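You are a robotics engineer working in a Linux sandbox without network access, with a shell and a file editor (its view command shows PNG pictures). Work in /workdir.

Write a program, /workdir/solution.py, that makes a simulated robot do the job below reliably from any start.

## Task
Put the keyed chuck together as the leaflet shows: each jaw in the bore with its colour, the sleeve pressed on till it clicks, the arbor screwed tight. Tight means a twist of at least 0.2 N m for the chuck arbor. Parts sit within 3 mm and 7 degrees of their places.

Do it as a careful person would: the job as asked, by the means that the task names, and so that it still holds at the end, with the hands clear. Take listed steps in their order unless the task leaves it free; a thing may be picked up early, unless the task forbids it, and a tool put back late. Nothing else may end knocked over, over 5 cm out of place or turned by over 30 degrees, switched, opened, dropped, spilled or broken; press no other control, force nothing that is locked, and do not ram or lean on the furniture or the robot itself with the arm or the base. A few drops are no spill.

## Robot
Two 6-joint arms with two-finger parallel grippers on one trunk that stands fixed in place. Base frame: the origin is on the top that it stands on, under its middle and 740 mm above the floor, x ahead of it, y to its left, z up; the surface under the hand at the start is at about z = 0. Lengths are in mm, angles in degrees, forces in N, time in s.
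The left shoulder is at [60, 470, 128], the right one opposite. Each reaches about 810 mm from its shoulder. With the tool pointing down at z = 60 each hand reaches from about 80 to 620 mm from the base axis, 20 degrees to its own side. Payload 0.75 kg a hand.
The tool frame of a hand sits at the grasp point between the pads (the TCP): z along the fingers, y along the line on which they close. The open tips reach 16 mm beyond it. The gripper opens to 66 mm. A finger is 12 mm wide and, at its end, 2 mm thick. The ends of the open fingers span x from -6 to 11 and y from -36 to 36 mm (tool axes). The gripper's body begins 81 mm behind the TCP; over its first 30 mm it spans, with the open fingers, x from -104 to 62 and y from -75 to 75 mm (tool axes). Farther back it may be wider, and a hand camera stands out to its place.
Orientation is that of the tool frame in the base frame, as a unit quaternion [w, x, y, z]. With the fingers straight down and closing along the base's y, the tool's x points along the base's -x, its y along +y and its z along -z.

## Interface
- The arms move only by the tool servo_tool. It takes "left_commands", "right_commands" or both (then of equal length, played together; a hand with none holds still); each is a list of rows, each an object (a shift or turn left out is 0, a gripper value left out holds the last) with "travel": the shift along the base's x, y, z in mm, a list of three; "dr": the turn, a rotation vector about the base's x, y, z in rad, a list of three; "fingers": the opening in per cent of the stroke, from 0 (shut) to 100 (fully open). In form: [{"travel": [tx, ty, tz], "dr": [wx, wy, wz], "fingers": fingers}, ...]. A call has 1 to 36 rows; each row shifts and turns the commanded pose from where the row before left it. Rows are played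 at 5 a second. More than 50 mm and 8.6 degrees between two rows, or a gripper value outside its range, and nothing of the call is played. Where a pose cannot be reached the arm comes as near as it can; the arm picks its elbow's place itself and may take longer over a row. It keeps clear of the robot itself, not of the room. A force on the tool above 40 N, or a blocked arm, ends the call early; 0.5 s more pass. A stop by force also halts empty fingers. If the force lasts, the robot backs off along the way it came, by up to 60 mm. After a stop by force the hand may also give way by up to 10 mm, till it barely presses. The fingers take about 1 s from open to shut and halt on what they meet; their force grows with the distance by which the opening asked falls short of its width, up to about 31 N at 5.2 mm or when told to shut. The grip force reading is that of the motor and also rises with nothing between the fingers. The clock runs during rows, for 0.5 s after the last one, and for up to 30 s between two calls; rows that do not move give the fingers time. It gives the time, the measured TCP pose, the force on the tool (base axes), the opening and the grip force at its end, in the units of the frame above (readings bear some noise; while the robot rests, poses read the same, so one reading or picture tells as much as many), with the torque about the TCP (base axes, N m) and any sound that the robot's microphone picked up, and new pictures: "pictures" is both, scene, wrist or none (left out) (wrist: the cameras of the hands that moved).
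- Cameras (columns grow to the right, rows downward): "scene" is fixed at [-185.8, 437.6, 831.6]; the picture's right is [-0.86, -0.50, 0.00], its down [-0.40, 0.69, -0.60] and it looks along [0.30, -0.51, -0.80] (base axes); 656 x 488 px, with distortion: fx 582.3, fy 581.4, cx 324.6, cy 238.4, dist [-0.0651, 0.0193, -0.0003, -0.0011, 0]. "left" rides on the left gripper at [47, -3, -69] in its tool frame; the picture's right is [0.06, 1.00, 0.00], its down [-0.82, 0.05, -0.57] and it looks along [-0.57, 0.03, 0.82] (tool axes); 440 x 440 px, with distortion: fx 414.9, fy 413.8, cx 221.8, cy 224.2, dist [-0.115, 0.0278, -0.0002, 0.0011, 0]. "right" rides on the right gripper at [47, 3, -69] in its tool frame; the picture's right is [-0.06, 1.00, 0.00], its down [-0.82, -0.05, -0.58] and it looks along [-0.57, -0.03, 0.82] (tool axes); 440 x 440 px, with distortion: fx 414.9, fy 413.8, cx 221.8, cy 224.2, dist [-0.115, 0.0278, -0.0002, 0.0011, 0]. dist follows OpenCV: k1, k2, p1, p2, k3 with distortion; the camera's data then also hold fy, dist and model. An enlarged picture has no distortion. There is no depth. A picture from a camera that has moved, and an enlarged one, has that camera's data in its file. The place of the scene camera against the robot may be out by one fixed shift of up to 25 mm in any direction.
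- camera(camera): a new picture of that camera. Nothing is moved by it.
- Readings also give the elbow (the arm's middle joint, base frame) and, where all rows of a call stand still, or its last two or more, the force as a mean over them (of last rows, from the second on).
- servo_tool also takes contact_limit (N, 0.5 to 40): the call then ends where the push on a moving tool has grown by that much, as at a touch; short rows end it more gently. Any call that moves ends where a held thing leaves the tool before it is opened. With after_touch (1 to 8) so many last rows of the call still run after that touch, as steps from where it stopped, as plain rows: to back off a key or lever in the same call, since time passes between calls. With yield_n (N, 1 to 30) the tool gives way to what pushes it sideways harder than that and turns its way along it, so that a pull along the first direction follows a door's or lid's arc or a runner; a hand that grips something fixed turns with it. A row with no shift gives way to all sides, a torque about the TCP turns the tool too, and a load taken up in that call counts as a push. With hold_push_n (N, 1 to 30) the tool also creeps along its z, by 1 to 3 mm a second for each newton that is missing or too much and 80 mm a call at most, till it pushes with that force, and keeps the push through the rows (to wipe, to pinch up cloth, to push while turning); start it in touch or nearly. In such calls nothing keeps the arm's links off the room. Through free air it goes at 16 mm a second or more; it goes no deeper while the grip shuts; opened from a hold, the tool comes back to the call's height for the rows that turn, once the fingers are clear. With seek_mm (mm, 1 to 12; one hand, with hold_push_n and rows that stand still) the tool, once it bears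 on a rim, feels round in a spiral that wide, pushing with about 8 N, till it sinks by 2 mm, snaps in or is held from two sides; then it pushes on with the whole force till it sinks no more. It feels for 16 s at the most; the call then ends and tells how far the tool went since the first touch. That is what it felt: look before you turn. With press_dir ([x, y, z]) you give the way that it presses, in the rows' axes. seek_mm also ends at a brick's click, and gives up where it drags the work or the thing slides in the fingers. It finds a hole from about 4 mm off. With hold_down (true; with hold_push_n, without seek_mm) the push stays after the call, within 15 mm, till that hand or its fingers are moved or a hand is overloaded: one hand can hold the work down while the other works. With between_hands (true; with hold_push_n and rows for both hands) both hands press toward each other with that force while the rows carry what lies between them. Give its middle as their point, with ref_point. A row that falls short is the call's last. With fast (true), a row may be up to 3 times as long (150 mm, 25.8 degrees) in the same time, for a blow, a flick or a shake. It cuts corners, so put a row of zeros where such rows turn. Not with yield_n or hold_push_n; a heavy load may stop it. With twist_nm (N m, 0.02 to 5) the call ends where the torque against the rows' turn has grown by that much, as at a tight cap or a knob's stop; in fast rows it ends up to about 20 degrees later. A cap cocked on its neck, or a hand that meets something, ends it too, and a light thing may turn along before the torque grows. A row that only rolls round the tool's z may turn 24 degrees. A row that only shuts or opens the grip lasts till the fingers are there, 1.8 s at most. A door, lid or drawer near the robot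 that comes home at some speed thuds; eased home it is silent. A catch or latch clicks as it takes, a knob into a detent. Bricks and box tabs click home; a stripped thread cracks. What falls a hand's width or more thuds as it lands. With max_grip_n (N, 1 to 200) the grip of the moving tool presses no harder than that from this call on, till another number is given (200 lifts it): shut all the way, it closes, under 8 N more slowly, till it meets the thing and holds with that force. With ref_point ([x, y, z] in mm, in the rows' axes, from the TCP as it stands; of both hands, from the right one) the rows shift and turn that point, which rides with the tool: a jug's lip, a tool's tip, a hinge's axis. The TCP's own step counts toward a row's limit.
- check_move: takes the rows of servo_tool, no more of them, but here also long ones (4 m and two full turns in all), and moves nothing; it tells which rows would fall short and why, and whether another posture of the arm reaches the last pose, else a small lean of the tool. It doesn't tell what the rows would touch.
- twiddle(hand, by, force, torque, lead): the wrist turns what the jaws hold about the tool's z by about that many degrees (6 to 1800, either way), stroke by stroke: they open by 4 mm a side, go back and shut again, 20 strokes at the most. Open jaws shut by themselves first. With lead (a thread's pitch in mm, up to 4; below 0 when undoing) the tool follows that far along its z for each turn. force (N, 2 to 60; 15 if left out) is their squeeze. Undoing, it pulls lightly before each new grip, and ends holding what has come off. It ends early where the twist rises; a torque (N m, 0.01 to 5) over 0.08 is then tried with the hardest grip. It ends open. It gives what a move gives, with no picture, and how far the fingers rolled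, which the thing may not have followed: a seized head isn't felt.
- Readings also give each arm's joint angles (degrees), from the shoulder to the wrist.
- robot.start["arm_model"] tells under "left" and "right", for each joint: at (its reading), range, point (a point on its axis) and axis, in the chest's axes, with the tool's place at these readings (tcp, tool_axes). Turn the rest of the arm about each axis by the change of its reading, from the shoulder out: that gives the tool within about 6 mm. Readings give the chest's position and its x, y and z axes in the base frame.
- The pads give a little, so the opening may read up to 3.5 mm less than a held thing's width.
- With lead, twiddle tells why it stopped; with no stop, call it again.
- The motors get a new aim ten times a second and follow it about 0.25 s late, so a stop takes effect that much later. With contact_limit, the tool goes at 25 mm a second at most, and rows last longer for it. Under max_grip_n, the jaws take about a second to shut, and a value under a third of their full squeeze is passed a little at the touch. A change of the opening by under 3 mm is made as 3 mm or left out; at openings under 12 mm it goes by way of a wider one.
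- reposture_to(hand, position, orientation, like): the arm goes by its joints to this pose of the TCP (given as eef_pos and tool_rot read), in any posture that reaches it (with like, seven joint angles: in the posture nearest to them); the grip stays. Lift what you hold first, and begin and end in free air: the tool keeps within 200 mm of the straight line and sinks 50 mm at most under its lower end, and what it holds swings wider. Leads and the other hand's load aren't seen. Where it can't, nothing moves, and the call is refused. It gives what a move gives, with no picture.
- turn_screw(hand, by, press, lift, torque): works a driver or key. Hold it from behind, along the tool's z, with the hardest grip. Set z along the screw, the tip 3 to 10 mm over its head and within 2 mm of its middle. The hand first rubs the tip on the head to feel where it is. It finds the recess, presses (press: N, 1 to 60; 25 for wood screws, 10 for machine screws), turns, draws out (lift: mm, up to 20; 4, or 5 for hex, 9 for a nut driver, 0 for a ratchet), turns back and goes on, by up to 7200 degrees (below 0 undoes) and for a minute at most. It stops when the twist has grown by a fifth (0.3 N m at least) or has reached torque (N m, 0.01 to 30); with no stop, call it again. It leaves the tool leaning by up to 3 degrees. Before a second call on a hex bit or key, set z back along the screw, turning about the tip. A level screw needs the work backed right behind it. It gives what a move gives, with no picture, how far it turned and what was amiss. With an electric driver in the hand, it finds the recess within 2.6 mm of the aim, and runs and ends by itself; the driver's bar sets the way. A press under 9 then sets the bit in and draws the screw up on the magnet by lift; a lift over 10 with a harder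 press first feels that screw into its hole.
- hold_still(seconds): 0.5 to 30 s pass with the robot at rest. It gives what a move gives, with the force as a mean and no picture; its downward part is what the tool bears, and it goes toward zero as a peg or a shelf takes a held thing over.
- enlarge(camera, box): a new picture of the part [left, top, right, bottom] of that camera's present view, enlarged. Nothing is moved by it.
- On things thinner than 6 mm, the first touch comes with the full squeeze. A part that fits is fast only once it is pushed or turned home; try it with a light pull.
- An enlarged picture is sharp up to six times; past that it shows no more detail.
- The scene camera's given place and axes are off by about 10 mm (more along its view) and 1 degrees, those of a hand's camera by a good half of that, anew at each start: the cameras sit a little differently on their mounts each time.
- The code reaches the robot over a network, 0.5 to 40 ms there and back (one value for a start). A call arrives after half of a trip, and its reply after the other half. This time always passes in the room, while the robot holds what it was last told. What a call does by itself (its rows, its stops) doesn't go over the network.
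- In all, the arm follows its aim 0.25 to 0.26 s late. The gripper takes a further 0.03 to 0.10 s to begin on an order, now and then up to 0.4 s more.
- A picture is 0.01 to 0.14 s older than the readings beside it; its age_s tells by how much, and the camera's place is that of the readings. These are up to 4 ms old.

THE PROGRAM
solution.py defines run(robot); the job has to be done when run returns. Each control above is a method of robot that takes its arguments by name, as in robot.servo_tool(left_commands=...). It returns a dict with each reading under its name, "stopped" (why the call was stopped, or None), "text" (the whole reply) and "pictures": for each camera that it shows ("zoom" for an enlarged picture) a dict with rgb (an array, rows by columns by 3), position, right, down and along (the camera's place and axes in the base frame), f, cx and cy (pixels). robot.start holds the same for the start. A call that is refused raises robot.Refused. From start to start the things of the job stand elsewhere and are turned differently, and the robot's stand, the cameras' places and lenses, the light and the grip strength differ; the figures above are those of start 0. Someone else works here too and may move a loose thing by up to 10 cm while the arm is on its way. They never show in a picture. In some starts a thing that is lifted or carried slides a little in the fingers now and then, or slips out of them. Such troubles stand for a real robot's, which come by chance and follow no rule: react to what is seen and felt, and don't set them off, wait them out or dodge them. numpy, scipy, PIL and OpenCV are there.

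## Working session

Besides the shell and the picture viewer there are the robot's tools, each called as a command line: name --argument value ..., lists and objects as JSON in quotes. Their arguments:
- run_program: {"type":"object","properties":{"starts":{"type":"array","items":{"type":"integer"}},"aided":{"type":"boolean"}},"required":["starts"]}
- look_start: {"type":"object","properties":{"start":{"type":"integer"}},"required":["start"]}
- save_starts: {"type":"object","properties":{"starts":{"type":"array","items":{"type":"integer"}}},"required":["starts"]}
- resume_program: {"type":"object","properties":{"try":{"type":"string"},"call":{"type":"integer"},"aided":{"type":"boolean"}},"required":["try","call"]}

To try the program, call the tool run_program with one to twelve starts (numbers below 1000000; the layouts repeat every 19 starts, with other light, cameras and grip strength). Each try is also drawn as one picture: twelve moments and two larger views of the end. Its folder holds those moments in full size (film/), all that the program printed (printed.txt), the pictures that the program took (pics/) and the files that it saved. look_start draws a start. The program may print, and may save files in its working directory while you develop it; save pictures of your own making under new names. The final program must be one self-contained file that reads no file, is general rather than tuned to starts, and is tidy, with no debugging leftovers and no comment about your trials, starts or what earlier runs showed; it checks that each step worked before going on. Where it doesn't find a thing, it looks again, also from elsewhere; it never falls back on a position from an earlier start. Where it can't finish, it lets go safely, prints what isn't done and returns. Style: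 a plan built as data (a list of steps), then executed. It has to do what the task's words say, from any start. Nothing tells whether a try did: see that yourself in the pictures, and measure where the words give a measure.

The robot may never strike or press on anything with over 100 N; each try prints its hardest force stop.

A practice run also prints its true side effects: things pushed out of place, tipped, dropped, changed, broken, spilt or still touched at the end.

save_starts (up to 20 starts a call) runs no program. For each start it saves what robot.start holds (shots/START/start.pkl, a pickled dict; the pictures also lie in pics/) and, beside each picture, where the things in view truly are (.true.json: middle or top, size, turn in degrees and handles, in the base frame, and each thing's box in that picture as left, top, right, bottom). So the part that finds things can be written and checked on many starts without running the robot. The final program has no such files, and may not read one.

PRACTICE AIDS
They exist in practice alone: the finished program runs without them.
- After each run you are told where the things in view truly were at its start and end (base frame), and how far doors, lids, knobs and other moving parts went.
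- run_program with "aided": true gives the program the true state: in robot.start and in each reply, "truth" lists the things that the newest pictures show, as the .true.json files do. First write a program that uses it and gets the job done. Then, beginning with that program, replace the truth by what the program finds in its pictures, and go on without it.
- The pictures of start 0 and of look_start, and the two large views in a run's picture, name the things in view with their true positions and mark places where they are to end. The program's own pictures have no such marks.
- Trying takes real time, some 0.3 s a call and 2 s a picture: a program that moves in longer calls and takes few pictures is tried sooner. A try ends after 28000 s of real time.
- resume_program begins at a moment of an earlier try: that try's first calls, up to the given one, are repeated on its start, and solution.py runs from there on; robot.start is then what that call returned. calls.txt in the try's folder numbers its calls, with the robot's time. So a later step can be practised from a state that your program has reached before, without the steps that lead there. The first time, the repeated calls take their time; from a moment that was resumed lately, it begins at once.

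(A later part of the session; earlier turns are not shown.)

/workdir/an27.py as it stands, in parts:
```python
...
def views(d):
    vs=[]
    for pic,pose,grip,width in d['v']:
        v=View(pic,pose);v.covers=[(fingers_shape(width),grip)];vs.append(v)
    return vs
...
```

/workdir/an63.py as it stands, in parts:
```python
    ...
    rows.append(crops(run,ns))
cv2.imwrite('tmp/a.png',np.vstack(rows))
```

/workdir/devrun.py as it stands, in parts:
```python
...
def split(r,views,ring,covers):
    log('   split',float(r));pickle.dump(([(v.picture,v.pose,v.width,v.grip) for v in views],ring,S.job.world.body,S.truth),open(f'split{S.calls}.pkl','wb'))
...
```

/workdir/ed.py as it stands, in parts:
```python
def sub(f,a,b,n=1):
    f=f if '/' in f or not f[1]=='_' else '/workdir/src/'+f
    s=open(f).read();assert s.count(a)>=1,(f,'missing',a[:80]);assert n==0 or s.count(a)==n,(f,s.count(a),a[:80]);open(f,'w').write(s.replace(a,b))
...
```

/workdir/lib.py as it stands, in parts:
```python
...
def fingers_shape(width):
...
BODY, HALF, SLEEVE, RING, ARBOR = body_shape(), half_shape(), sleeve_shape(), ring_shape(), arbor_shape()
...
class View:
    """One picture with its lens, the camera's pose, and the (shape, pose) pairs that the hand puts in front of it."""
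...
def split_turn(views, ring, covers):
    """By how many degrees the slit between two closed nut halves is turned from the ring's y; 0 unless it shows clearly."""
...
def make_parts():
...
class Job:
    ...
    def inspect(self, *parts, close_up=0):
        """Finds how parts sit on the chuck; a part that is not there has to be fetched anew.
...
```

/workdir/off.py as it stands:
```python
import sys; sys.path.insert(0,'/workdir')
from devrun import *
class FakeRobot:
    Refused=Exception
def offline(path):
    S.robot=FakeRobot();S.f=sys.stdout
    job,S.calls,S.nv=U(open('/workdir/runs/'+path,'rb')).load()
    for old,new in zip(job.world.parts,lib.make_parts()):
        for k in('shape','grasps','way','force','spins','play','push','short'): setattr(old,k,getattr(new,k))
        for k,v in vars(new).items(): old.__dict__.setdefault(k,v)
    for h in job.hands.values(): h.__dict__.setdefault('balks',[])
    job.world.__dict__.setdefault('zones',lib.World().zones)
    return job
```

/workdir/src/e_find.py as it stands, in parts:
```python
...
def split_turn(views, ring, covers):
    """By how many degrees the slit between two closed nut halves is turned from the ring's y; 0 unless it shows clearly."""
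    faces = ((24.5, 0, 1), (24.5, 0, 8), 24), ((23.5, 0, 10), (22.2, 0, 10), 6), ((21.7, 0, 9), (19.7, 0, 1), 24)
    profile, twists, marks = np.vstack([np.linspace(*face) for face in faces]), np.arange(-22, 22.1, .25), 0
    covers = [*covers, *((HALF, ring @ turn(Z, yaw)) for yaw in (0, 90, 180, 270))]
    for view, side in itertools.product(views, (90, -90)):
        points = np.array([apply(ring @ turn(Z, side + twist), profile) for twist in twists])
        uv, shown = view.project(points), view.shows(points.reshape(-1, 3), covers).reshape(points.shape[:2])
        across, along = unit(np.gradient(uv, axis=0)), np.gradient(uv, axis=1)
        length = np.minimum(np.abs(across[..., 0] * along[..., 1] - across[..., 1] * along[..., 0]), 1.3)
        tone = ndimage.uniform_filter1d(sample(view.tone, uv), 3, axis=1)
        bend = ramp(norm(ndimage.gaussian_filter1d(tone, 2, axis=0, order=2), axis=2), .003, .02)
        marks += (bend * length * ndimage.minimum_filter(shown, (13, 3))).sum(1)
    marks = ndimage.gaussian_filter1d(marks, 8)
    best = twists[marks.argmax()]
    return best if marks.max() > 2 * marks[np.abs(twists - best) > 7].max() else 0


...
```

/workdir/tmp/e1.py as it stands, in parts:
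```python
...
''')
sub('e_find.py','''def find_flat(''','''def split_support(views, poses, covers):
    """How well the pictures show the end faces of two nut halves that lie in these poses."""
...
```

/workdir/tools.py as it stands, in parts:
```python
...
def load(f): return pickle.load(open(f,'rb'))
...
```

```bash
cd /workdir; cat an66.py; cat an64.py; cat full.py; cat devrun.py; cat ed.py; cat s n; ls runs | tail -20
```

```text
from off import *
from lib import *
import glob,lib,inspect
jaws=[(p.shape,p.seats[0]) for p in make_parts()[:3]]
src=inspect.getsource(split_turn).replace('return best if','global dbg;dbg=(best,marks.max(),marks[np.abs(twists-best)>7].max());return best if')
for a in sys.argv[2:]: src=src.replace(*a.split('=>'))
exec(src)
ims=[]
for f in sorted(glob.glob('runs/'+sys.argv[1]+'*/split*.pkl')):
    vs,ring,body,truth=load(f);views=[]
    for pic,pose,wd,grip in vs:
        v=View(pic,pose);v.covers=[(fingers_shape(wd),grip)];views.append(v)
    r=split_turn(views,ring,[(BODY,body)]+[(s,body@p) for s,p in jaws])
    y0=heading((inv(body)@ring)[:3,0]);ty='?'
    if truth:
        S.truth=truth;ty=[round(wrap(t['yaw']-tr('chuck body')[0]['yaw']-y0,180),1) for t in tr('half')]
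    print(f[5:],'ring',round(y0,1),'true',ty,'->',r,np.round(dbg,2))
    ims+=[v.rgb for v in views]
from off import *
from lib import *
data=pickle.load(open('tmp/nutdata.pkl','rb'))
jaws=[(p.shape,p.seats[0]) for p in make_parts()[:3]]
out=[]
for d in data:
    ty=wrap(np.mean([wrap(y-d['nut'][0],180) for p,y in d['tru']])+d['nut'][0],180)
    if d['nut'][1]>.5: continue
    y0=round(d['nut'][0]/15)*15
    c=shift(*np.mean([e[:2,3] for e in d['est']],0),COLLAR)@turn(Z,y0);vs=[]
    for v,b in zip(d['vs'],d['bodies']):
        view=View(v['pic'],inv(b));view.covers=[(fingers_shape(v['width']),inv(b)@inv(v['pose'])@v['grip'])];vs.append(view)
    out.append((round(ty-y0,1),float(split_turn(vs,c,[(BODY,np.eye(4)),*jaws]))))
print([(float(a),b) for a,b in out])
import sys; sys.path.insert(0,'/workdir')
from devrun import *
@guard
def run(robot): lib.run(robot)
"dev wrapper: tracing, overlays, checkpoints"
import sys,os,time,pickle,traceback,re
sys.path.insert(0,'/workdir')
import lib
from tools import *
T0=time.time()
class S: f=None;calls=0;nv=0;robot=None;truth=None;clock=0;job=None;cpu=0
def log(*a):
    print(f'[{S.calls} {S.clock:.0f}s]',*[f'{x:.2f}' if isinstance(x,float) else x for x in a],file=S.f,flush=True)
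class Tap:
    def __init__(s,robot): s.r=robot;s.start=robot.start;s.Refused=robot.Refused
    def __getattr__(s,k):
        f=getattr(s.r,k)
        def g(**kw):
            r=f(**kw);S.calls+=1;S.clock=r.get('clock',S.clock)
            if r.get('truth'): S.truth=r['truth']
            if k not in('camera','enlarge'):
                x=[l[:260] for l in r['text'].split('\n') if not re.match('(left_|right_|chest|clock|right joints|left joints|stops so far|stopped in)',l)]
                if x or r['stopped']: log('  !!',r['stopped'] or '',*x)
            return r
        return g
def tr(name,truth=None): return [t for t in (truth or S.truth or []) if name in t['name']]
def pp(p): return f'{p[:3,3].round(1)} t{angle(p[:3,2],Z):.0f}@{heading(p[:3,2]):.0f} x{heading(p[:3,0]):.0f}' if p is not None else 'None'
def gp(p): return f'{p[:3,3].round(1)} lean{angle(p[:3,2],-Z):.0f}@{heading(-p[:3,2]):.0f} y{heading(p[:3,1]):.0f}'
def tb(t):
    b=tr('chuck body')
    if not b: return str(t['centre'])
    return f"{apply(turn(Z,-b[0]['yaw']),np.array(t['centre'])-np.r_[b[0]['centre'][:2],0]).round(1)} y{wrap(t['yaw']-b[0]['yaw']):.0f} t{t.get('tilt',0):.0f}"
def wrapm(cls,name,after=None,before=None):
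    f=getattr(cls,name)
    def g(*a,**k):
        if before: before(*a,**k)
        r=f(*a,**k)
        if after: after(r,*a,**k)
        return r
    setattr(cls,name,g)
def nm(shape):
    for n in('BODY','HALF','SLEEVE','RING','ARBOR','LEAFLET','JAW_BOARD','SLEEVE_BOARD'):
        v=getattr(lib,n)
        if v.reach==shape.reach and len(v.curves)==len(shape.curves): return n
    return 'JAW' if shape.skin else 'FING'
def keep(view,*a,**k):
    S.nv+=1;view.n=S.nv;view.call=S.calls
    pickle.dump(dict(pic=view.picture,q=view.q,hand=view.hand.name,width=view.width,pose=view.pose,grip=view.grip,truth=S.truth,call=S.calls),open(f'v{S.nv:03d}.pkl','wb'))
FITS=[];SENDS=[]
def fitted(m,views,shape,pose,*a,**k):
    who=sys._getframe(2).f_code.co_name
    if who.startswith('find') or who[0]=='<' or who=='scan': return
    note(m,views,shape,pose,who)
def note(m,views,shape,pose,who):
    d=apply(m.pose,shape.middle)-apply(pose,shape.middle)
    log(f'   fit {who} {nm(shape)} v{[getattr(v,'n',0) for v in views]} sh{m.share:.2f} p{m.paint:.2f} n{m.count} d{d.round(1)} r{np.degrees(rotvec(m.pose@inv(pose))).round(1)}')
    for v in views: FITS.append((v.n,nm(shape),inv(v.pose)@m.pose,who))
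    pickle.dump(FITS,open('fits.pkl','wb'))
def found(ms,chart,shape,poses,covers,merit,*a,**k):
    views=chart.views
    log('   found',nm(shape),*[f'{merit(m):.2f} {apply(m.pose,shape.middle).round()} t{angle(m.pose[:3,2],Z):.0f};' for m in ms[:3]])
    if ms:
        for v in views: FITS.append((v.n,nm(shape),inv(v.pose)@ms[0].pose,'find'))
        pickle.dump(FITS,open('fits.pkl','wb'))
def split(r,views,ring,covers):
    log('   split',float(r));pickle.dump(([(v.picture,v.pose,v.width,v.grip) for v in views],ring,S.job.world.body,S.truth),open(f'split{S.calls}.pkl','wb'))
def install():
    wrapm(lib.Hand,'view_in',keep);wrapm(lib,'split_turn',split);wrapm(lib,'fit',fitted);wrapm(lib,'find_part',found)
    wrapm(lib,'find_flat',lambda m,views,shape,*a:log('flat',nm(shape),m.share,pp(m.pose)))
    wrapm(lib,'find_fingers',lambda r,p,mount,w:log('fingers',r[1],step_of(r[0]@inv(mount))*[57,57,57,1,1,1]))
    wrapm(lib,'find_body',lambda m,v,*a:log('   find_body',v.n,m and f'{m.share:.2f} {pp(m.pose)}'))
    wrapm(lib.Calibration,'surprise',lambda r,*a:log('   surprise',r) if r>4 else 0)
    wrapm(lib.Calibration,'new_place',lambda r,c,p:log('   new place',r,pp(p)))
    def b(h,pose,point=(0,0,10),*a,**k): S.m0=h.miss(pose,point);S.c0=S.calls
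    wrapm(lib.Hand,'settle',lambda r,h,pose,point=(0,0,10),*a,**k:log('   settle',S.m0.round(1),'->',h.miss(pose,point).round(1),f'{gap(pose,h.pose)[1]:.1f}deg in',S.calls-S.c0),b)
    wrapm(lib.Hand,'squeeze',lambda r,h,f:log('   squeezed',h.width,h.reply[h.name+'_grip_force'],gp(h.pose),'q',h.q.round()))
    for n in [n for n in vars(lib.Job) if n[0]!='_' and n not in('go','park','look_at','overviews','see_body','see_hold','find_leaflet','update','withdraw','nearer_hand','sweep','body_covers','sight_body','aim','present','approach','examine','slide_in','check_board','stroke')]:
        wrapm(lib.Job,n,None,lambda j,*a,n=n,**k:log(n,*[getattr(x,'name','') for x in a],f'cpu{time.process_time():.0f}'))
    def sb(h,commands,*a,**k): S.q0=h.q.copy();S.u0=h.slack.copy()
    def sa(r,h,commands,*a,**k):
        if len(commands):
            SENDS.append(dict(h=h.name,q0=S.q0,u0=S.u0,cmd=np.array(commands),q=h.q.copy(),ok=r,who=sys._getframe(3).f_code.co_name,call=S.calls,J=np.delete(h.reply[h.name+'_joint angles'],2),P=lib.read_pose(h.reply,h.name),F=h.reply[h.name+'_contact_force'],T=h.reply[h.name+'_ft_torque']));pickle.dump(SENDS,open('sends.pkl','wb'))
    wrapm(lib.Hand,'send',sa,sb)
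    wrapm(lib.Job,'slide_in',lambda r,j,h,near,home,f,*a:log('   slide_in',r,h.miss(home,h.hold[:3,3]).round(1),f'{gap(home,h.pose)[1]:.1f}deg'))
    def T(self,*a): Exception.__init__(self,*a);log('TROUBLE',*a)
    lib.Trouble.__init__=T
    def stepwrap(step):
        def action(job,*a):
            log('STEP',step.name,f'real{time.time()-T0:.0f}');checkpoint(job,str(S.calls));getattr(job,step.action.__name__)(*a)
        return step._replace(action=action)
    lib.PLAN[:]=[stepwrap(s) for s in lib.PLAN]
    def mv(m,w,hs,part,*a): m and log('   MOVE',f'{m.cost:.1f}',m.hand.name,gp(m.grip),'w',m.grasp.width,'rest',m.rests and pp(m.rests[0]),'from',pp(part.pose))
    wrapm(lib,'best_move',mv)
    wrapm(lib,'choose_nut_seats',lambda r,w,h:log('   nut yaw',heading(w.halves()[0].seats[0][:3,0])))
    wrapm(lib,'best_orbit',lambda r,w,hs,c,*a:log('   orbit',r[0].name,gp(c@r[1][0]),'..',gp(c@r[1][-1])))
    wrapm(lib.Job,'inspect',lambda r,j,*ps,**k:[log('   ASTRAY',p.name,*map(float,p.astray()),pp(p.on_body),'true',*[tb(t) for t in tr(TN[p.name])]) for p in ps])
    wrapm(lib.Job,'read_nut',lambda r,j:log('   NUT',*map(float,r)))
    wrapm(lib.Job,'press',lambda r,*a:log('   pressed',r))
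    wrapm(lib.Job,'screw',lambda r,*a:log('   screwed',r))
    wrapm(lib.Job,'__init__',lambda r,j,*a:setattr(S,'job',j))
def begin(robot):
    S.f=open('out.txt','w');S.truth=S.truth0=robot.start.get('truth');install();S.robot=Tap(robot);return S.robot
class P(pickle.Pickler):
    def persistent_id(s,o):
        if o is S.robot: return 'robot'
        for n in('BODY','HALF','SLEEVE','RING','ARBOR','LEAFLET','JAW_BOARD','SLEEVE_BOARD'):
            if o is getattr(lib,n): return n
    def reducer_override(s,o):
        if isinstance(o,lib.View): return mkview,({k:v for k,v in vars(o).items() if k not in('tone','facing','paints','hand')},),{'hand':o.hand}
        if isinstance(o,lib.Lathe): return lib.Lathe,(o.profile,o.cut)
        return NotImplemented
def mkview(d):
    v=lib.View(d['picture'],d['pose']);v.__dict__.update(d);return v
class AnyGrasp:
    def __new__(c,*a): return lib.Grasp(*a) if len(a)==len(lib.Grasp._fields) else lib.Grasp(*[None]*len(lib.Grasp._fields))
class U(pickle.Unpickler):
    def find_class(s,m,n):
        if n=='Grasp': return AnyGrasp
        return super().find_class(m,n)
    def persistent_load(s,p): return S.robot if p=='robot' else getattr(lib,p)
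def checkpoint(job,name):
    for vs in job.overview.values():
        for v in vs: v.__dict__.pop('facing',0);v.__dict__.pop('paints',0)
    P(open(f'ck_{name}.pkl','wb')).dump((job,S.calls,S.nv));log('CHECKPOINT',name)
def restore(path):
    job,S.calls,S.nv=U(open('/workdir/runs/'+path,'rb')).load()
    for old,new in zip(job.world.parts,lib.make_parts()):
        for k in('shape','grasps','way','force','spins','play','push','short'): setattr(old,k,getattr(new,k))
        for k,v in vars(new).items(): old.__dict__.setdefault(k,v)
    for h in job.hands.values(): h.read(S.robot.start)
    job.world.zones=lib.World().zones
    S.job=job
    return job
TN={'red jaw':'red chuck jaw','yellow jaw':'yellow chuck jaw','blue jaw':'blue chuck jaw','first nut half':'split nut half','second nut half':'split nut half','sleeve':'knurled sleeve','back ring':'back ring','arbor':'chuck arbor'}
def seed(job,truth):
    "rough poses from the truth"
    for p in job.world.parts:
        t=tr(TN[p.name],truth)[-1 if 'second' in p.name else 0]
        b=tr('jaw board' if p.side=='left' else 'sleeve board',truth)[0];off=job.world.fixed[p.side+' board'][1][:2,3]-b['centre'][:2]
        R=turn(Z,t['yaw'])@turn(X,t['tilt'])
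        p.pose=shift(np.r_[off,0]+t['centre'])@R@shift(-p.shape.middle)
def guard(f):
    def run(robot):
        try: f(begin(robot))
        except Exception:
            log(traceback.format_exc());print(traceback.format_exc()[-120:])
            if S.job: checkpoint(S.job,'fail')
        log('end real',time.time()-T0,'cpu',time.process_time())
    return run

def resume(path,robot):
    job=restore(path)
    lib.Job.__init__=lambda j,r:(j.__dict__.update(vars(job)),setattr(S,'job',j))[1]
    lib.run(robot)
def sub(f,a,b,n=1):
    f=f if '/' in f or not f[1]=='_' else '/workdir/src/'+f
    s=open(f).read();assert s.count(a)>=1,(f,'missing',a[:80]);assert n==0 or s.count(a)==n,(f,s.count(a),a[:80]);open(f,'w').write(s.replace(a,b))
def between(f,a,b,new):
    f=f if '/' in f or not f[1]=='_' else '/workdir/src/'+f
    s=open(f).read();i=s.index(a);j=s.index(b,i+1) if b else len(s);open(f,'w').write(s[:i]+new+s[j:])
#!/bin/bash
# s RUN : key lines
for d in runs/$1*; do echo "== $d"; grep -n "${2:-STEP\|TROUBLE\|MOVE\|ASTRAY\|!!\|orbit\|nut yaw\|pressed\|screwed\|slide_in\|end real\|Error}" $d/out.txt | cut -c1-${W:-200}; done
#!/bin/bash
# n RUN : nut summary
for d in runs/$1*; do echo "== $d"; awk '/STEP closing/{f=1} /STEP sleeve/{f=0} f' $d/out.txt | grep 'ASTRAY second\|NUT\|TROUBLE' | sed 's/ASTRAY second nut half.*true/true/; s/^\[[0-9 s]*\] *//; s/ 67\. *\]/]/g; s/ t0//g' | paste - - | cut -c1-150 | head -${H:-8}; done
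057_start64
057_start70
057_start72
057_start73
057_start74
057_start75
057_start76
058_start64
059_start64
060_start64
061_start74
062_start74
063_start77
063_start78
063_start79
063_start80
063_start85
063_start86
063_start90
063_start93
```

```bash
cd /workdir; cat src/a_base.py src/b_shapes.py
```

```text
"""Assembles the keyed chuck: jaws, split nut halves, sleeve, back ring and arbor.

Poses are 4 x 4 matrices, lengths are in mm and angles in degrees unless a name says otherwise.
"""
import collections
import contextlib
import copy
import functools
import itertools

import cv2
import numpy as np
from scipy import ndimage
from scipy.optimize import least_squares
from scipy.spatial.transform import Rotation

# ---------------------------------------------------------------- rigid motions

X, Y, Z = np.eye(3)
inv = np.linalg.inv
norm = np.linalg.norm


def unit(v):
    return v / (norm(v, axis=-1, keepdims=True) + 1e-12)


def rotation(vector):
    """Rotation matrix of a rotation vector in rad."""
    return cv2.Rodrigues(np.array(vector, float))[0]


def rotvec(matrix):
    return Rotation.from_matrix(matrix[:3, :3]).as_rotvec()


def frame(rot=np.eye(3), at=(0, 0, 0)):
    pose = np.eye(4)
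    pose[:3, :3], pose[:3, 3] = rot, at
    return pose


def shift(*offset):
    return frame(at=np.ravel(offset))


def turn(axis, degrees, about=(0, 0, 0)):
    rot = rotation(np.radians(degrees) * np.asarray(axis))
    return frame(rot, about - rot @ about)


def motion(step):
    """The pose of a small step: rotation vector in rad, then shift."""
    return frame(rotation(step[:3]), step[3:6])


def step_of(pose):
    return np.r_[rotvec(pose), pose[:3, 3]]


def apply(pose, points):
    return np.asarray(points, float) @ pose[:3, :3].T + pose[:3, 3]


def angle(a, b):
    return np.degrees(np.arccos(np.clip(np.dot(unit(a), unit(b)), -1, 1)))


def heading(v):
    return np.degrees(np.arctan2(v[1], v[0]))


def wrap(degrees, period=360):
    return (degrees + period / 2) % period - period / 2


def align(a, b):
    """The smallest turn that takes direction a to direction b."""
    axis = np.cross(a, b)
    return turn(unit(axis) if norm(axis) > 1e-9 else unit(np.cross(a, (1, 2, 3))), angle(a, b))


def blend(a, b, share):
    return frame(rotation(share * rotvec(b @ inv(a))) @ a[:3, :3], a[:3, 3] + share * (b[:3, 3] - a[:3, 3]))


def gap(a, b):
    """Distance and angle between two poses."""
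    return norm(a[:3, 3] - b[:3, 3]), np.degrees(norm(rotvec(a @ inv(b))))


def alike(a, b, distance, degrees):
    return gap(a, b)[0] < distance and gap(a, b)[1] < degrees


# ---------------------------------------------------------------- shapes
# An edge is a row of six numbers: a point and the direction of the edge there.


def circle(radius, z, centre=(0, 0), span=360, pitch=2.2):
    count = max(12, int(np.radians(span) * radius / pitch))
    a = np.radians((np.arange(count) + .5) / count * span - span / 2)
    return np.c_[centre[0] + radius * np.cos(a), centre[1] + radius * np.sin(a), 0 * a + z, -np.sin(a), np.cos(a), 0 * a]


def line(a, b, pitch=2.2):
    a, b = np.array(a, float), np.array(b, float)
    count = max(2, int(norm(b - a) / pitch))
    return np.c_[a + (np.arange(count)[:, None] + .5) / count * (b - a), np.tile(unit(b - a), (count, 1))]


def polygon(corners, pitch=2.2):
    return np.vstack([line(corners[i - 1], corners[i], pitch) for i in range(len(corners))])


def rectangle(x0, x1, y0, y1, z, pitch=2.2):
    return polygon([(x0, y0, z), (x1, y0, z), (x1, y1, z), (x0, y1, z)], pitch)


def lattice(*ranges):
    return np.stack(np.meshgrid(*ranges, indexing='ij'), -1).reshape(-1, len(ranges))


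def rings(*spots, span=360, pitch=3):
    """Points on circles given as (radius, z)."""
    return np.vstack([circle(r, z, span=span, pitch=pitch)[:, :3] for r, z in spots])


def placed(pose, edges):
    return np.c_[apply(pose, edges[:, :3]), edges[:, 3:] @ pose[:3, :3].T]


class Lathe:
    """A solid turned about z from a closed (radius, z) profile; with `cut`, only its part at x > cut."""

    def __init__(self, profile, cut=None):
        self.profile, self.cut = np.array(profile, float), cut
        self.low = np.array([0, self.profile[:, 1].min()]) - 12
        mask = np.zeros(np.int32((self.profile.max(0) + 12 - self.low) * 10)[::-1], np.uint8)
        for side in (1, -1):
            cv2.fillPoly(mask, [np.int32(np.round((self.profile * (side, 1) - self.low) * 10))], 1)
        self.field = (cv2.distanceTransform(1 - mask, cv2.DIST_L2, 5) - cv2.distanceTransform(mask, cv2.DIST_L2, 5)) / 10

    def distance(self, p):
        r, z = (np.hypot(p[..., 0], p[..., 1]) - self.low[0]) * 10 + .5, (p[..., 2] - self.low[1]) * 10 + .5
        i, j = np.clip(z, 0, len(self.field) - 1), np.minimum(r, self.field.shape[1] - 1)
        d, beyond = self.field[i.astype(int), j.astype(int)], np.hypot(z - i, r - j) / 10
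        d = np.where(beyond > 0, np.maximum(d, beyond + 12), d)
        return d if self.cut is None else np.maximum(d, self.cut - p[..., 0])

    def points(self):
        rim = np.vstack([line((*a, 0), (*b, 0), 4)[:, :2] for a, b in zip(self.profile, np.roll(self.profile, 1, 0)) if a[0] + b[0]])
        spots = [spot for spot in np.r_[self.profile, rim[::2]] if spot[0] > 0]
        return rings(*spots, span=360 if self.cut is None else 184, pitch=4)


class Block:
    def __init__(self, x0, x1, y0, y1, z0, z1):
        self.low, self.high = np.array([x0, y0, z0], float), np.array([x1, y1, z1], float)

    def distance(self, p):
        d = np.maximum(self.low - p, p - self.high)
        return norm(np.maximum(d, 0), axis=-1) + np.minimum(d.max(-1), 0)

    def points(self, pitch=18):
        points = lattice(*(np.linspace(a, b, 2 + int((b - a) / pitch)) for a, b in zip(self.low, self.high)))
        return points[self.distance(points) > -.01]


class Wedge:
    """A convex solid from faces given as (outward normal, point)."""

    def __init__(self, faces):
        self.normals = unit(np.array([normal for normal, _ in faces], float))
        self.levels = (self.normals * [point for _, point in faces]).sum(1)

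    def distance(self, p):
        return (p @ self.normals.T - self.levels).max(-1)


class Shape:
    """Edges to be matched in pictures, round walls that give outlines, and solids that hide and collide.

    `skin` lists points by their paint; `grain` holds edges that are there in kind but not in a known place.
    """

    def __init__(self, curves, walls, solids, middle, reach, skin=None, grain=()):
        self.curves, self.grain = np.vstack([np.zeros((0, 6)), *curves]), np.vstack([np.zeros((0, 6)), *grain])
        self.walls, self.solids, self.skin = walls, solids, skin or {}
        self.middle, self.reach = np.array(middle, float), reach
        self.round = isinstance(solids[0], Lathe) and solids[0].cut is None and len(solids) == 1

    def points(self):
        return np.vstack([solid.points() for solid in self.solids])

    def distance(self, points):
        return np.min([solid.distance(points) for solid in self.solids], axis=0)

    def edges(self, eye):
        found = [self.curves]
        for r0, z0, r1, z1 in self.walls:
            facing = (r0 + (r1 - r0) / (z1 - z0) * (eye[2] - z0)) / (np.hypot(*eye[:2]) + 1e-9)
            for side in (1, -1) if abs(facing) < 1 else ():
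                a = np.arctan2(eye[1], eye[0]) + side * np.arccos(facing)
                c, s = np.cos(a), np.sin(a)
                if self.solids[0].cut is None or c > .03:
                    found.append(line((r0 * c, r0 * s, z0), (r1 * c, r1 * s, z1), 1.4))
        return np.vstack(found)

    def hides(self, points, eye):
        """Which of the points (own frame) cannot be seen from the eye."""
        way = unit(eye - points)
        along = ((self.middle - points) * way).sum(1)
        half = np.sqrt(np.maximum(self.reach ** 2 - norm(self.middle - points, axis=1) ** 2 + along ** 2, 0))
        t, end = np.maximum(along - half, .4), np.minimum(along + half, norm(eye - points, axis=1))
        hidden = np.zeros(len(points), bool)
        live = np.flatnonzero((half > 0) & (t < end))
        while len(live):
            d = self.distance(points[live] + way[live] * t[live, None])
            hidden[live[d < -.25]] = True
            t[live] += np.maximum(d + .25, np.clip(t[live] / 25, .5, 2))
            live = live[(d >= -.25) & (t[live] < end[live])]
        return hidden


# The chuck body's frame: the origin on the table under its axis, the red bore towards +y.
STAND_TOP, FLANGE, COLLAR, SHOULDER, SPIGOT = 19.85, 56.8, 62.0, 95.85, 100.5
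BORE_RADIUS, BORE_LEAN, DOT_RADIUS = 13.65, 13.5, 39.1
PITCH = 1
BORES = {'red': 90, 'yellow': 210, 'blue': 330}


def body_shape():
    curves = [rectangle(-54, 54, -49.1, 49.1, STAND_TOP, 4), circle(24.35, COLLAR), circle(27.45, FLANGE), circle(27.45, 54.1, pitch=4),
              circle(11.93, SHOULDER), circle(7.86, SPIGOT, pitch=1.6), circle(5.1, SPIGOT, pitch=1.2)]
    skin = {}
    for colour, azimuth in BORES.items():
        marks = [circle(5.5, STAND_TOP, (DOT_RADIUS, 0), pitch=1.2), rectangle(19.8, 24.2, -3.2, 3.2, COLLAR, 1.2),
                 circle(4.96, COLLAR, (BORE_RADIUS, 0))]
        curves += [placed(turn(Z, azimuth), mark) for mark in marks]
        skin[colour] = apply(turn(Z, azimuth), rings((3, STAND_TOP)) + X * DOT_RADIUS)
    profile = [(0, 19), (24.9, 19), (24.9, 45), (19.6, 45), (19.6, 54.1), (27.45, 54.1), (27.45, FLANGE), (24.35, FLANGE),
               (24.35, COLLAR), (7.6, COLLAR), (11.93, 79.6), (11.93, SHOULDER), (7.86, SHOULDER), (7.86, SPIGOT), (0, SPIGOT)]
    walls = [(11.93, 79.6, 11.93, SHOULDER), (7.6, COLLAR, 11.93, 79.6), (24.9, STAND_TOP, 24.9, 45)]
    solids = [Lathe(profile), Block(-54, 54, -49.1, 49.1, -10, STAND_TOP), Block(-4, 4, -33, -24, 27, 36)]
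    return Shape(curves, walls, solids, (0, 0, 25), 80, skin)


def jaw_shape(colour):
    curves = [circle(4.62, 54, pitch=.9), circle(4.62, 39, pitch=1.1), circle(4.7, 23.8, pitch=1.4), circle(4.6, 8, pitch=1.4)]
    walls = [(4.62, 38.7, 4.62, 54), (4.55, 9, 4.55, 38.7), (1.8, 1, 4.5, 8)]
    solid = Lathe([(0, 0), (1.5, 0), (4.5, 8), (4.5, 54), (0, 54)])
    skin = {colour: rings((2, 54), (4.5, 51), (4.5, 47), (4.5, 42)), 'grey': rings((4.5, 34), (4.5, 28))}
    return Shape(curves, walls, [solid], (0, 0, 27), 28, skin)


NUT_PROFILE, NUT_SPAN = [(19.4, 0), (24.5, 0), (24.5, 8.3), (23.6, 10), (21.9, 10)], 176.8


def half_shape():
    curves = [circle(r, z, span=NUT_SPAN, pitch=pitch) for (r, z), pitch in zip(NUT_PROFILE, (1.8, 1.8, 2.5, 3.5, 1.8))]
    curves += [placed(turn(Z, side * NUT_SPAN / 2), polygon([(r, 0, z) for r, z in NUT_PROFILE], 1)) for side in (1, -1)]
    skin = {'yellow': rings((22.7, 10), (22, 0), (24.5, 4), (20.6, 4.8), span=170, pitch=4)}
    return Shape(curves, [(24.5, 0, 24.5, 8.3)], [Lathe(NUT_PROFILE, .6)], (12.5, 0, 5), 28, skin)


def sleeve_shape():
    curves = [circle(27.2, 37.9, pitch=3), circle(26.25, 39, pitch=3), circle(12.4, 39, pitch=1.5), circle(27.2, 0, pitch=6),
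              circle(24.9, 0, pitch=6)]
    solid = Lathe([(24.9, 0), (27.3, 0), (27.3, 37.9), (26.25, 39), (12.4, 39), (12.4, 36), (24.9, 36)])
    skin = {'grey': rings((16, 39), (23, 39), pitch=8), 'dark': rings((27.3, 12), (27.3, 26), pitch=10)}
    return Shape(curves, [(27.4, 5, 27.4, 37)], [solid], (0, 0, 19.5), 34, skin)


def ring_shape():
    curves = [circle(16, 4.6, pitch=1.5), circle(16, .4, pitch=1.5), circle(9.1, 5), circle(8.3, 4.2), circle(9.1, 0), circle(8.3, .8)]
    solid = Lathe([(9.1, 0), (15.6, 0), (16, .4), (16, 4.6), (15.6, 5), (9.1, 5), (8.3, 4.2), (8.3, .8)])
    return Shape(curves, [(16, .4, 16, 4.6)], [solid], (0, 0, 2.5), 17, {'yellow': rings((12.5, 5), (12.5, 0), (16, 2.5), pitch=4)})


def arbor_shape():
    curves = [circle(13, 14, pitch=1.6), circle(13, 30, pitch=1.6), circle(5.2, 66, pitch=1.3), circle(6, 65.2, pitch=1.3),
              circle(4.3, 0, pitch=1.6), circle(6, 30)]
    walls = [(4.8, 1, 4.8, 14), (13, 14, 13, 30), (6, 30, 6, 65.2)]
    solid = Lathe([(0, 0), (4, 0), (4.8, 1), (4.8, 14), (13, 14), (13, 30), (6, 30), (6, 65.2), (5.2, 66), (0, 66)])
    grain = [line(point, point + 12 * Z, 3) for point in rings((13, 16), pitch=4)]
    skin = {'grey': rings((13, 18), (13, 26), (6, 40), (6, 58), (9.5, 30), pitch=6)}
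    return Shape(curves, walls, [solid], (0, 0, 33), 35, skin, grain)


def board_shape(fitting, holes, peg=()):
    x0, x1, y0, y1, _, top = fitting
    curves = [rectangle(-95, 95, -95, 87, 9, 6), rectangle(-95, 95, 87, 95, 25, 6), rectangle(x0, x1, y0, y1, top, 4)]
    solids = [Block(-95, 95, -95, 95, -20, 9), Block(-95, 95, 87, 95, 0, 25), Block(*fitting), *peg]
    return Shape(curves + [circle(5.2, top, hole) for hole in holes], [], solids, (0, 0, 9), 140)


def leaflet_shape():
    foot, knee = np.array([(-210, -96, 0), (210, -96, 0)]), 60 * np.array([0, .577, 1])
    solid = Wedge([((0, -1, .577), foot[0]), (-X, -255 * X), (X, 255 * X), (Z, 265 * Z), (Y, 97 * Y), (-Z, foot[0])])
    return Shape([line(*foot, 5), *(line(end, end + knee, 5) for end in foot)], [], [solid], (0, -96, 0), 400)


def finger_corners(width, depth, side):
    """The four corners of a finger's cross-section at a depth behind its tip."""
    inner, outer = width / 2 + .07 * depth, width / 2 + min(.25 + .376 * depth, 24)
    return np.array([(x, side * y, TIP - depth) for x in (-5.2 - .287 * depth, 5.2 + .228 * depth) for y in (inner, outer)])


def fingers_shape(width):
    curves, solids = [], []
    for side in (1, -1):
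        near, middle, far = (finger_corners(width, depth, side) for depth in (0, 30, 50))
        curves += [line(near[0], near[2], .8), line(near[0], far[0], 1.5), line(near[3], middle[3], 1.5)]
        solids.append(Wedge([(Z, near[0]), (-Z, -70 * Z), ((-1, 0, .287), near[0] - .3 * X), ((1, 0, .228), near[2] + .3 * X),
                             ((0, -side, -.07), near[0] - .3 * side * Y), ((0, side, .376), near[1] + .8 * side * Y)]))
    return Shape(curves, [], solids, (0, 0, 0), 95)


@functools.cache
def hand_points(width):
    """Points on the fingers, and on the bulk behind them, in the grip's frame."""
    fingers = []
    for side, depth in itertools.product((1, -1), (0, 3, 6, 10, 14, 19, 25, 32, 40, 50, 62, 75)):
        corners = finger_corners(width, depth, side) + np.outer([0, 1, 0, 1], side * Y) * max(0, 1.5 - depth / 4)
        fingers += [corners[:2] + share * (corners[2:] - corners[:2]) for share in np.linspace(0, 1, 3 + depth // 16)]
    bulk = [Block(-32, 30, -77, 77, -112, -72), Block(30, 66, -14, 14, -95, -62), Block(-110, -32, -30, 30, -150, -98),
            Block(-38, 38, -38, 38, -230, -112)]
    return np.vstack(fingers), np.vstack([block.points(24) for block in bulk])


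TIP = 16
BODY, HALF, SLEEVE, RING, ARBOR = body_shape(), half_shape(), sleeve_shape(), ring_shape(), arbor_shape()
LEAFLET = leaflet_shape()
JAW_BOARD = board_shape((-70, 70, 30, 60, 0, 31), [])
SLEEVE_BOARD = board_shape((-5, 25, 30, 60, 0, 25), [(10, 45)], [Block(40, 56, -48, -32, 0, 16.5), Block(43, 53, -45, -35, 0, 22)])
```

```bash
cd /workdir
python an66.py 063; python an66.py 063 "best = twists=>marks -= np.median(marks); best = twists" ; python an64.py; cat off.py
```

```text
063_start77/split299.pkl ring 0.8 true [np.float64(-1.8), np.float64(1.2)] -> 0 [ 2.75 35.63 21.92]
063_start78/split339.pkl ring 179.4 true [np.float64(1.6), np.float64(0.6)] -> 0 [ 0.5  24.47 14.79]
063_start79/split290.pkl ring 180.0 true [np.float64(0.0), np.float64(0.0)] -> 0 [ 0.5  27.72 19.18]
063_start80/split282.pkl ring 178.7 true [np.float64(1.3), np.float64(2.3)] -> 0 [ 1.75 36.96 25.28]
063_start85/split310.pkl ring 180.0 true [np.float64(0.0), np.float64(-1.0)] -> 0 [-1.   32.75 16.53]
063_start90/split304.pkl ring 179.2 true [np.float64(2.8), np.float64(2.8)] -> 1.0 [ 1.   40.94 17.86]
063_start90/split324.pkl ring 180.0 true [np.float64(-3.0), np.float64(-3.0)] -> -2.5 [-2.5  40.1   5.43]
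063_start93/split295.pkl ring 0.0 true [np.float64(2.0), np.float64(1.0)] -> 1.25 [ 1.25 20.24  6.41]
063_start77/split299.pkl ring 0.8 true [np.float64(-1.8), np.float64(1.2)] -> 0 [ 2.75 28.88 15.17]
063_start78/split339.pkl ring 179.4 true [np.float64(1.6), np.float64(0.6)] -> 0 [ 0.5  20.95 11.27]
063_start79/split290.pkl ring 180.0 true [np.float64(0.0), np.float64(0.0)] -> 0 [ 0.5  26.24 17.69]
063_start80/split282.pkl ring 178.7 true [np.float64(1.3), np.float64(2.3)] -> 0 [ 1.75 33.3  21.62]
063_start85/split310.pkl ring 180.0 true [np.float64(0.0), np.float64(-1.0)] -> -1.0 [-1.   24.17  7.96]
063_start90/split304.pkl ring 179.2 true [np.float64(2.8), np.float64(2.8)] -> 1.0 [ 1.   38.92 15.83]
063_start90/split324.pkl ring 180.0 true [np.float64(-3.0), np.float64(-3.0)] -> -2.5 [-2.5  38.89  4.23]
063_start93/split295.pkl ring 0.0 true [np.float64(2.0), np.float64(1.0)] -> 1.25 [ 1.25 18.34  4.51]
[(0.5, 0.5), (1.0, -0.5), (0.0, 0.5), (-0.5, 0.75), (0.0, -0.25), (5.0, 22.0), (-2.5, 0.0), (-1.0, -1.0), (2.5, -0.25), (-2.5, 0.0), (-1.5, -0.25), (0.0, 0.0), (-3.0, 0.0), (-2.0, -2.5), (0.5, 0.5), (0.0, -0.5), (0.0, 0.5), (0.0, 0.0), (1.0, 0.0), (0.0, 0.25), (-3.0, 0.0), (-6.5, -9.75), (2.0, 0.0), (2.0, 0.25), (0.0, 0.0), (-1.0, 0.0), (0.0, 0.0), (-3.5, -3.0)]
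import sys; sys.path.insert(0,'/workdir')
from devrun import *
class FakeRobot:
    Refused=Exception
def offline(path):
    S.robot=FakeRobot();S.f=sys.stdout
    job,S.calls,S.nv=U(open('/workdir/runs/'+path,'rb')).load()
    for old,new in zip(job.world.parts,lib.make_parts()):
        for k in('shape','grasps','way','force','spins','play','push','short'): setattr(old,k,getattr(new,k))
        for k,v in vars(new).items(): old.__dict__.setdefault(k,v)
    for h in job.hands.values(): h.__dict__.setdefault('balks',[])
    job.world.__dict__.setdefault('zones',lib.World().zones)
    return job
```

```bash
cd /workdir; cat > an67.py <<'E'
from off import *
from lib import *
import glob,lib,inspect
jaws=[(p.shape,p.seats[0]) for p in make_parts()[:3]]
src=inspect.getsource(split_turn).replace('return best if','global dbg;dbg=(twists,marks);return best if')
for a in sys.argv[2:]: src=src.replace(*a.split('=>'))
exec(src)
ims=[]
for f in sorted(glob.glob('runs/'+sys.argv[1]+'*/split*.pkl')):
    vs,ring,body,truth=load(f);views=[]
    for pic,pose,wd,grip in vs:
        v=View(pic,pose);v.covers=[(fingers_shape(wd),grip)];views.append(v)
    r=split_turn(views,ring,[(BODY,body)]+[(s,body@p) for s,p in jaws])
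    print(f[5:],' '.join('%2.0f'%m for m in dbg[1][::8]))
    if len(ims)<4: ims+=[cv2.resize(v.rgb,(440,440)) for v in views]
print(dbg[0][::8])
from PIL import Image
Image.fromarray(np.hstack(ims).astype(np.uint8)).save('tmp/a.png')
E
python an67.py 063
```

```text
063_start77/split299.pkl  5  6  8 10 11  8  5  5 11 26 35 34 35 33 19  6  1  1  2  3  4  5  5
063_start78/split339.pkl  3  4  4  4  3  2  2  2  4 10 18 24 23 22 21 14  5  1  0  0  0  1  1
063_start79/split290.pkl  2  2  1  1  1  2  7 16 19 16 20 27 22  9  2  0  0  0  0  0  0  0  0
063_start80/split282.pkl 25 23 17 10  4  2  1  1  2  9 24 35 37 32 18  5  1  0  0  0  0  1  2
063_start85/split310.pkl  6  7  9 10 10 14 16 11  9 18 31 31 20  9  4  1  1  1  1  2  3  5  6
063_start90/split304.pkl  1  1  1  2  2  2  2  2  3  7 22 38 40 37 33 20  7  1  1  0  0  1  1
063_start90/split324.pkl  0  0  0  0  1  2  3  6 16 34 39 27 15  8  3  1  1  1  0  0  0  0  1
063_start93/split295.pkl  2  1  1  1  1  2  4  5  6  8 13 19 19 13  6  3  2  1  0  1  1  1  1
[-22. -20. -18. -16. -14. -12. -10.  -8.  -6.  -4.  -2.   0.   2.   4.   6.   8.  10.  12.  14.  16.  18.  20.  22.]
```

View /workdir/tmp/a.png

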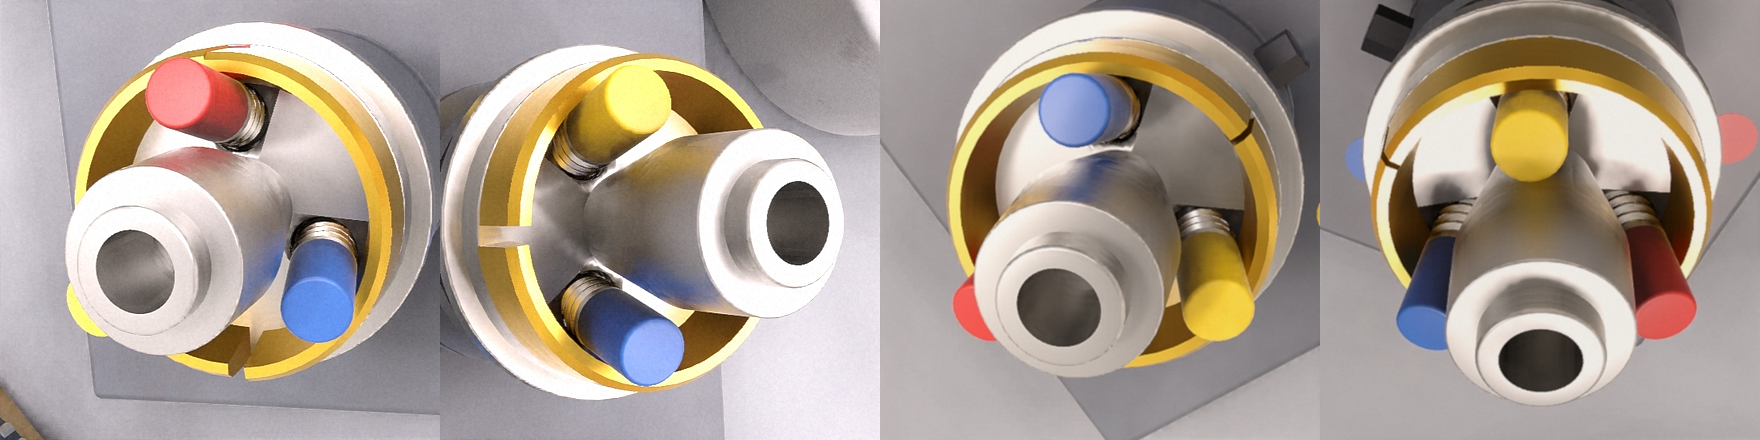

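```bash
cd /workdir; python - <<'E'
from ed import *
sub('e_find.py',"return best if marks.max() > 2 * marks[np.abs(twists - best) > 7].max() else 0","return best if abs(best) < 18 and marks.max() > 1.4 * marks[np.abs(twists - best) > 10].max() else 0")
E
python build.py; sed -i 's/>7\]/>10]/' an66.py; python an66.py 063; python an64.py; W=220 ./s 063_start93 | sed -n '/STEP arbor/,$p' | head -40; W=220 ./s 057_start64 | sed -n '/STEP arbor/,$p' | head -30
```

```text
063_start77/split299.pkl ring 0.8 true [np.float64(-1.8), np.float64(1.2)] -> 2.75 [ 2.75 35.63 11.16]
063_start78/split339.pkl ring 179.4 true [np.float64(1.6), np.float64(0.6)] -> 0.5 [ 0.5  24.47  3.9 ]
063_start79/split290.pkl ring 180.0 true [np.float64(0.0), np.float64(0.0)] -> 0.5 [ 0.5  27.72  7.98]
063_start80/split282.pkl ring 178.7 true [np.float64(1.3), np.float64(2.3)] -> 1.75 [ 1.75 36.96 25.28]
063_start85/split310.pkl ring 180.0 true [np.float64(0.0), np.float64(-1.0)] -> -1.0 [-1.   32.75 15.82]
063_start90/split304.pkl ring 179.2 true [np.float64(2.8), np.float64(2.8)] -> 1.0 [ 1.   40.94  2.54]
063_start90/split324.pkl ring 180.0 true [np.float64(-3.0), np.float64(-3.0)] -> -2.5 [-2.5  40.1   1.68]
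063_start93/split295.pkl ring 0.0 true [np.float64(2.0), np.float64(1.0)] -> 1.25 [ 1.25 20.24  4.52]
[(0.5, 0.5), (1.0, -0.5), (0.0, 0.5), (-0.5, 0.75), (0.0, -0.25), (5.0, 0.0), (-2.5, 0.0), (-1.0, -1.0), (2.5, -0.25), (-2.5, 0.75), (-1.5, -0.25), (0.0, 0.0), (-3.0, 0.0), (-2.0, -2.5), (0.5, 0.5), (0.0, -0.5), (0.0, 0.5), (0.0, 0.0), (1.0, 0.0), (0.0, 0.25), (-3.0, -2.5), (-6.5, -9.75), (2.0, 0.0), (2.0, 0.25), (0.0, 0.25), (-1.0, -1.0), (0.0, 0.0), (-3.5, -3.0)]
1187:[379 831s] STEP arbor real1091
1194:[383 840s]    MOVE 8.2 right [ 151.6 -356.6   24.4] lean31@2 y-105 w 26 rest None from [ 123.3 -351.4   12.8] t90@-15 x83
1195:[384 840s]   !!  right hand would fall short: row 4 (row 4: the arm would meet the robot's body; short by 29.0 mm and 0.0 degrees; no clear posture reaches the last pose from here)
1196:[384 840s]    MOVE 8.4 right [ 153.  -357.1   23.5] lean38@-2 y-105 w 26 rest None from [ 123.3 -351.4   12.8] t90@-15 x83
1197:[385 840s]   !!  right hand would fall short: row 4 (row 4: the arm would meet the robot's body; short by 23.0 mm and 0.0 degrees; no clear posture reaches the last pose from here; it does with the tool turned by [-
1198:[385 840s]    MOVE 14.2 right [ 173.5 -362.5   23.3] lean20@14 y-105 w 12 rest [  97.  -300.    21.8] t90@-0 x180 from [ 123.3 -351.4   12.8] t90@-15 x83
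1199:[386 840s]   !!  right hand would fall short: row 4 (row 4: the arm would meet the robot's body; short by 21.0 mm and 0.0 degrees; no clear posture reaches the last pose from here; it does with the tool turned by [-
1200:[386 840s]    MOVE 14.6 right [ 171.8 -360.    23.2] lean21@59 y-105 w 12 rest [  97.  -300.    21.8] t90@-0 x180 from [ 123.3 -351.4   12.8] t90@-15 x83
1201:[387 840s]   !!  right hand would fall short: row 4 (row 4: the arm would meet the robot's body; short by 20.0 mm and 0.0 degrees; no clear posture reaches the last pose from here; it does with the tool turned by [-
1202:[387 840s]    MOVE 15.2 right [ 173.9 -360.8   22.8] lean27@32 y-105 w 12 rest [  97.  -300.    21.8] t90@-0 x180 from [ 123.3 -351.4   12.8] t90@-15 x83
1203:[388 840s]   !!  right hand would fall short: row 4 (row 4: the arm would meet the robot's body; short by 5.0 mm and 0.0 degrees; no clear posture reaches the last pose from here; it does with the tool turned by [-1
1204:[388 840s]    MOVE 6.6 right [ 152.5 -358.9   23.6] lean37@-15 y-105 w 26 rest None from [ 123.3 -351.4   12.8] t90@-15 x83
1205:[389 840s]   !!  right hand would fall short: row 4 (row 4: the arm would meet the robot's body; short by 39.0 mm and 1.0 degrees; no clear posture reaches the last pose from here)
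1206:[389 840s]    MOVE 6.5 right [ 152.5 -358.9   23.6] lean37@-15 y-105 w 26 rest None from [ 123.3 -351.4   12.8] t90@-15 x83
1207:[390 840s]   !!  right hand would fall short: row 4 (row 4: the arm would meet the robot's body; short by 39.0 mm and 1.0 degrees; no clear posture reaches the last pose from here)
1208:[390 840s] TROUBLE no hand can take the arbor
1210:[392 878s] STEP arbor real1218
1217:[396 887s]    MOVE 8.2 right [ 151.8 -356.7   24.3] lean32@2 y-105 w 26 rest None from [ 123.4 -351.4   13. ] t90@-15 x-94
1218:[397 887s]   !!  right hand would fall short: row 4 (row 4: the arm would meet the robot's body; short by 32.0 mm and 0.0 degrees; no clear posture reaches the last pose from here)
1219:[397 887s]    MOVE 8.9 right [ 153.8 -357.5   23.1] lean32@2 y-105 w 26 rest None from [ 123.4 -351.4   13. ] t90@-15 x-94
1220:[398 887s]   !!  right hand would fall short: row 4 (row 4: the arm would meet the robot's body; short by 30.0 mm and 0.0 degrees; no clear posture reaches the last pose from here)
1221:[398 887s]    MOVE 14.2 right [ 173.6 -362.7   22.9] lean21@13 y-105 w 12 rest [  97.  -300.    21.8] t90@-0 x180 from [ 123.4 -351.4   13. ] t90@-15 x-94
1222:[399 887s]   !!  right hand would fall short: row 4 (row 4: the arm would meet the robot's body; short by 24.0 mm and 0.0 degrees; no clear posture reaches the last pose from here; it does with the tool turned by [-
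1223:[399 887s]    MOVE 14.7 right [ 171.9 -360.2   22.9] lean21@57 y-104 w 12 rest [  97.  -300.    21.8] t90@-0 x180 from [ 123.4 -351.4   13. ] t90@-15 x-94
1224:[400 887s]   !!  right hand would fall short: row 4 (row 4: the arm would meet the robot's body; short by 20.0 mm and 0.0 degrees; no clear posture reaches the last pose from here; it does with the tool turned by [-
1225:[400 887s]    MOVE 15.4 right [ 175.6 -363.4   22. ] lean32@2 y-105 w 12 rest [  97.  -300.    21.8] t90@-0 x180 from [ 123.4 -351.4   13. ] t90@-15 x-94
1226:[401 887s]   !!  right hand would fall short: row 4 (row 4: the arm would meet the robot's body; short by 5.0 mm and 0.0 degrees; no clear posture reaches the last pose from here; it does with the tool turned by [-1
1227:[401 887s]    MOVE 6.7 right [ 152.7 -359.1   23.5] lean38@-15 y-105 w 26 rest None from [ 123.4 -351.4   13. ] t90@-15 x-94
1228:[402 887s]   !!  right hand would fall short: row 2, 3, 4 (row 2: the arm would meet the robot's body; short by 4.0 mm and 7.0 degrees; no clear posture reaches the last pose from here)
1229:[402 887s]    MOVE 6.5 right [ 152.7 -359.1   23.5] lean38@-15 y-105 w 26 rest None from [ 123.4 -351.4   13. ] t90@-15 x-94
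1230:[403 887s]   !!  right hand would fall short: row 2, 3, 4 (row 2: the arm would meet the robot's body; short by 4.0 mm and 7.0 degrees; no clear posture reaches the last pose from here)
1231:[403 887s] TROUBLE no hand can take the arbor
1233:[405 924s] STEP arbor real1323
1240:[409 932s]    MOVE 8.3 right [ 152.  -356.6   24.3] lean32@2 y-105 w 26 rest None from [ 123.6 -351.2   13. ] t90@-15 x-92
1241:[410 932s]   !!  right hand would fall short: row 4 (row 4: the arm would meet the robot's body; short by 28.0 mm and 0.0 degrees; no clear posture reaches the last pose from here)
1242:[410 932s]    MOVE 10.4 right [ 153.2 -354.9   23.6] lean30@24 y-105 w 26 rest None from [ 123.6 -351.2   13. ] t90@-15 x-92
1243:[411 932s]   !!  right hand would fall short: row 4 (row 4: the arm would meet the robot's body; short by 14.0 mm and 0.0 degrees; no clear posture reaches the last pose from here; it does with the tool turned by [-
1244:[411 932s]    MOVE 14.2 right [ 168.  -361.    22.9] lean21@13 y-105 w 12 rest [  97.  -300.    21.8] t90@-0 x180 from [ 123.6 -351.2   13. ] t90@-15 x-92
1245:[412 932s]   !!  right hand would fall short: row 4 (row 4: the arm would meet the robot's body; short by 26.0 mm and 0.0 degrees; no clear posture reaches the last pose from here; it does with the tool turned by [-
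1246:[412 932s]    MOVE 14.6 right [ 173.9 -362.5   22.9] lean21@13 y-105 w 12 rest [  97.  -300.    21.8] t90@-0 x180 from [ 123.6 -351.2   13. ] t90@-15 x-92
1164:[376 817s] STEP arbor real1034
1171:[380 827s]    MOVE 23.8 right [  20.7 -203.4   22. ] lean34@-4 y86 w 26 rest [ 198.6 -326.5   12.8] t90@150 x-30 from [  39.9 -204.7   18.2] t101@176 x-176
1192:[389 855s]   !! stopped in row 9 (right hand): the held thing left the tool; the commanded pose is now the measured one
1193:[389 855s] TROUBLE the right arm was stopped: stopped in row 9 (right hand): the held thing left the tool; the commanded pose is now the measured one
1195:[391 856s] STEP arbor real1085
1205:[420 904s] TROUBLE no hand can take the arbor
1207:[422 907s] STEP arbor real1140
1214:[426 913s] TROUBLE no hand can take the arbor
1216:[428 916s] STEP arbor real1147
1223:[432 925s] TROUBLE no hand can take the arbor
1225:[434 928s] STEP arbor real1156
1230:[434 928s] TROUBLE no place from which the right hand can look
1232:[436 930s] STEP arbor real1159
1237:[436 930s] TROUBLE no place from which the right hand can look
1239:[438 933s] STEP arbor real1161
1244:[438 933s] TROUBLE no place from which the right hand can look
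1246:[442 942s] end real 1164.22 cpu 281.28
```

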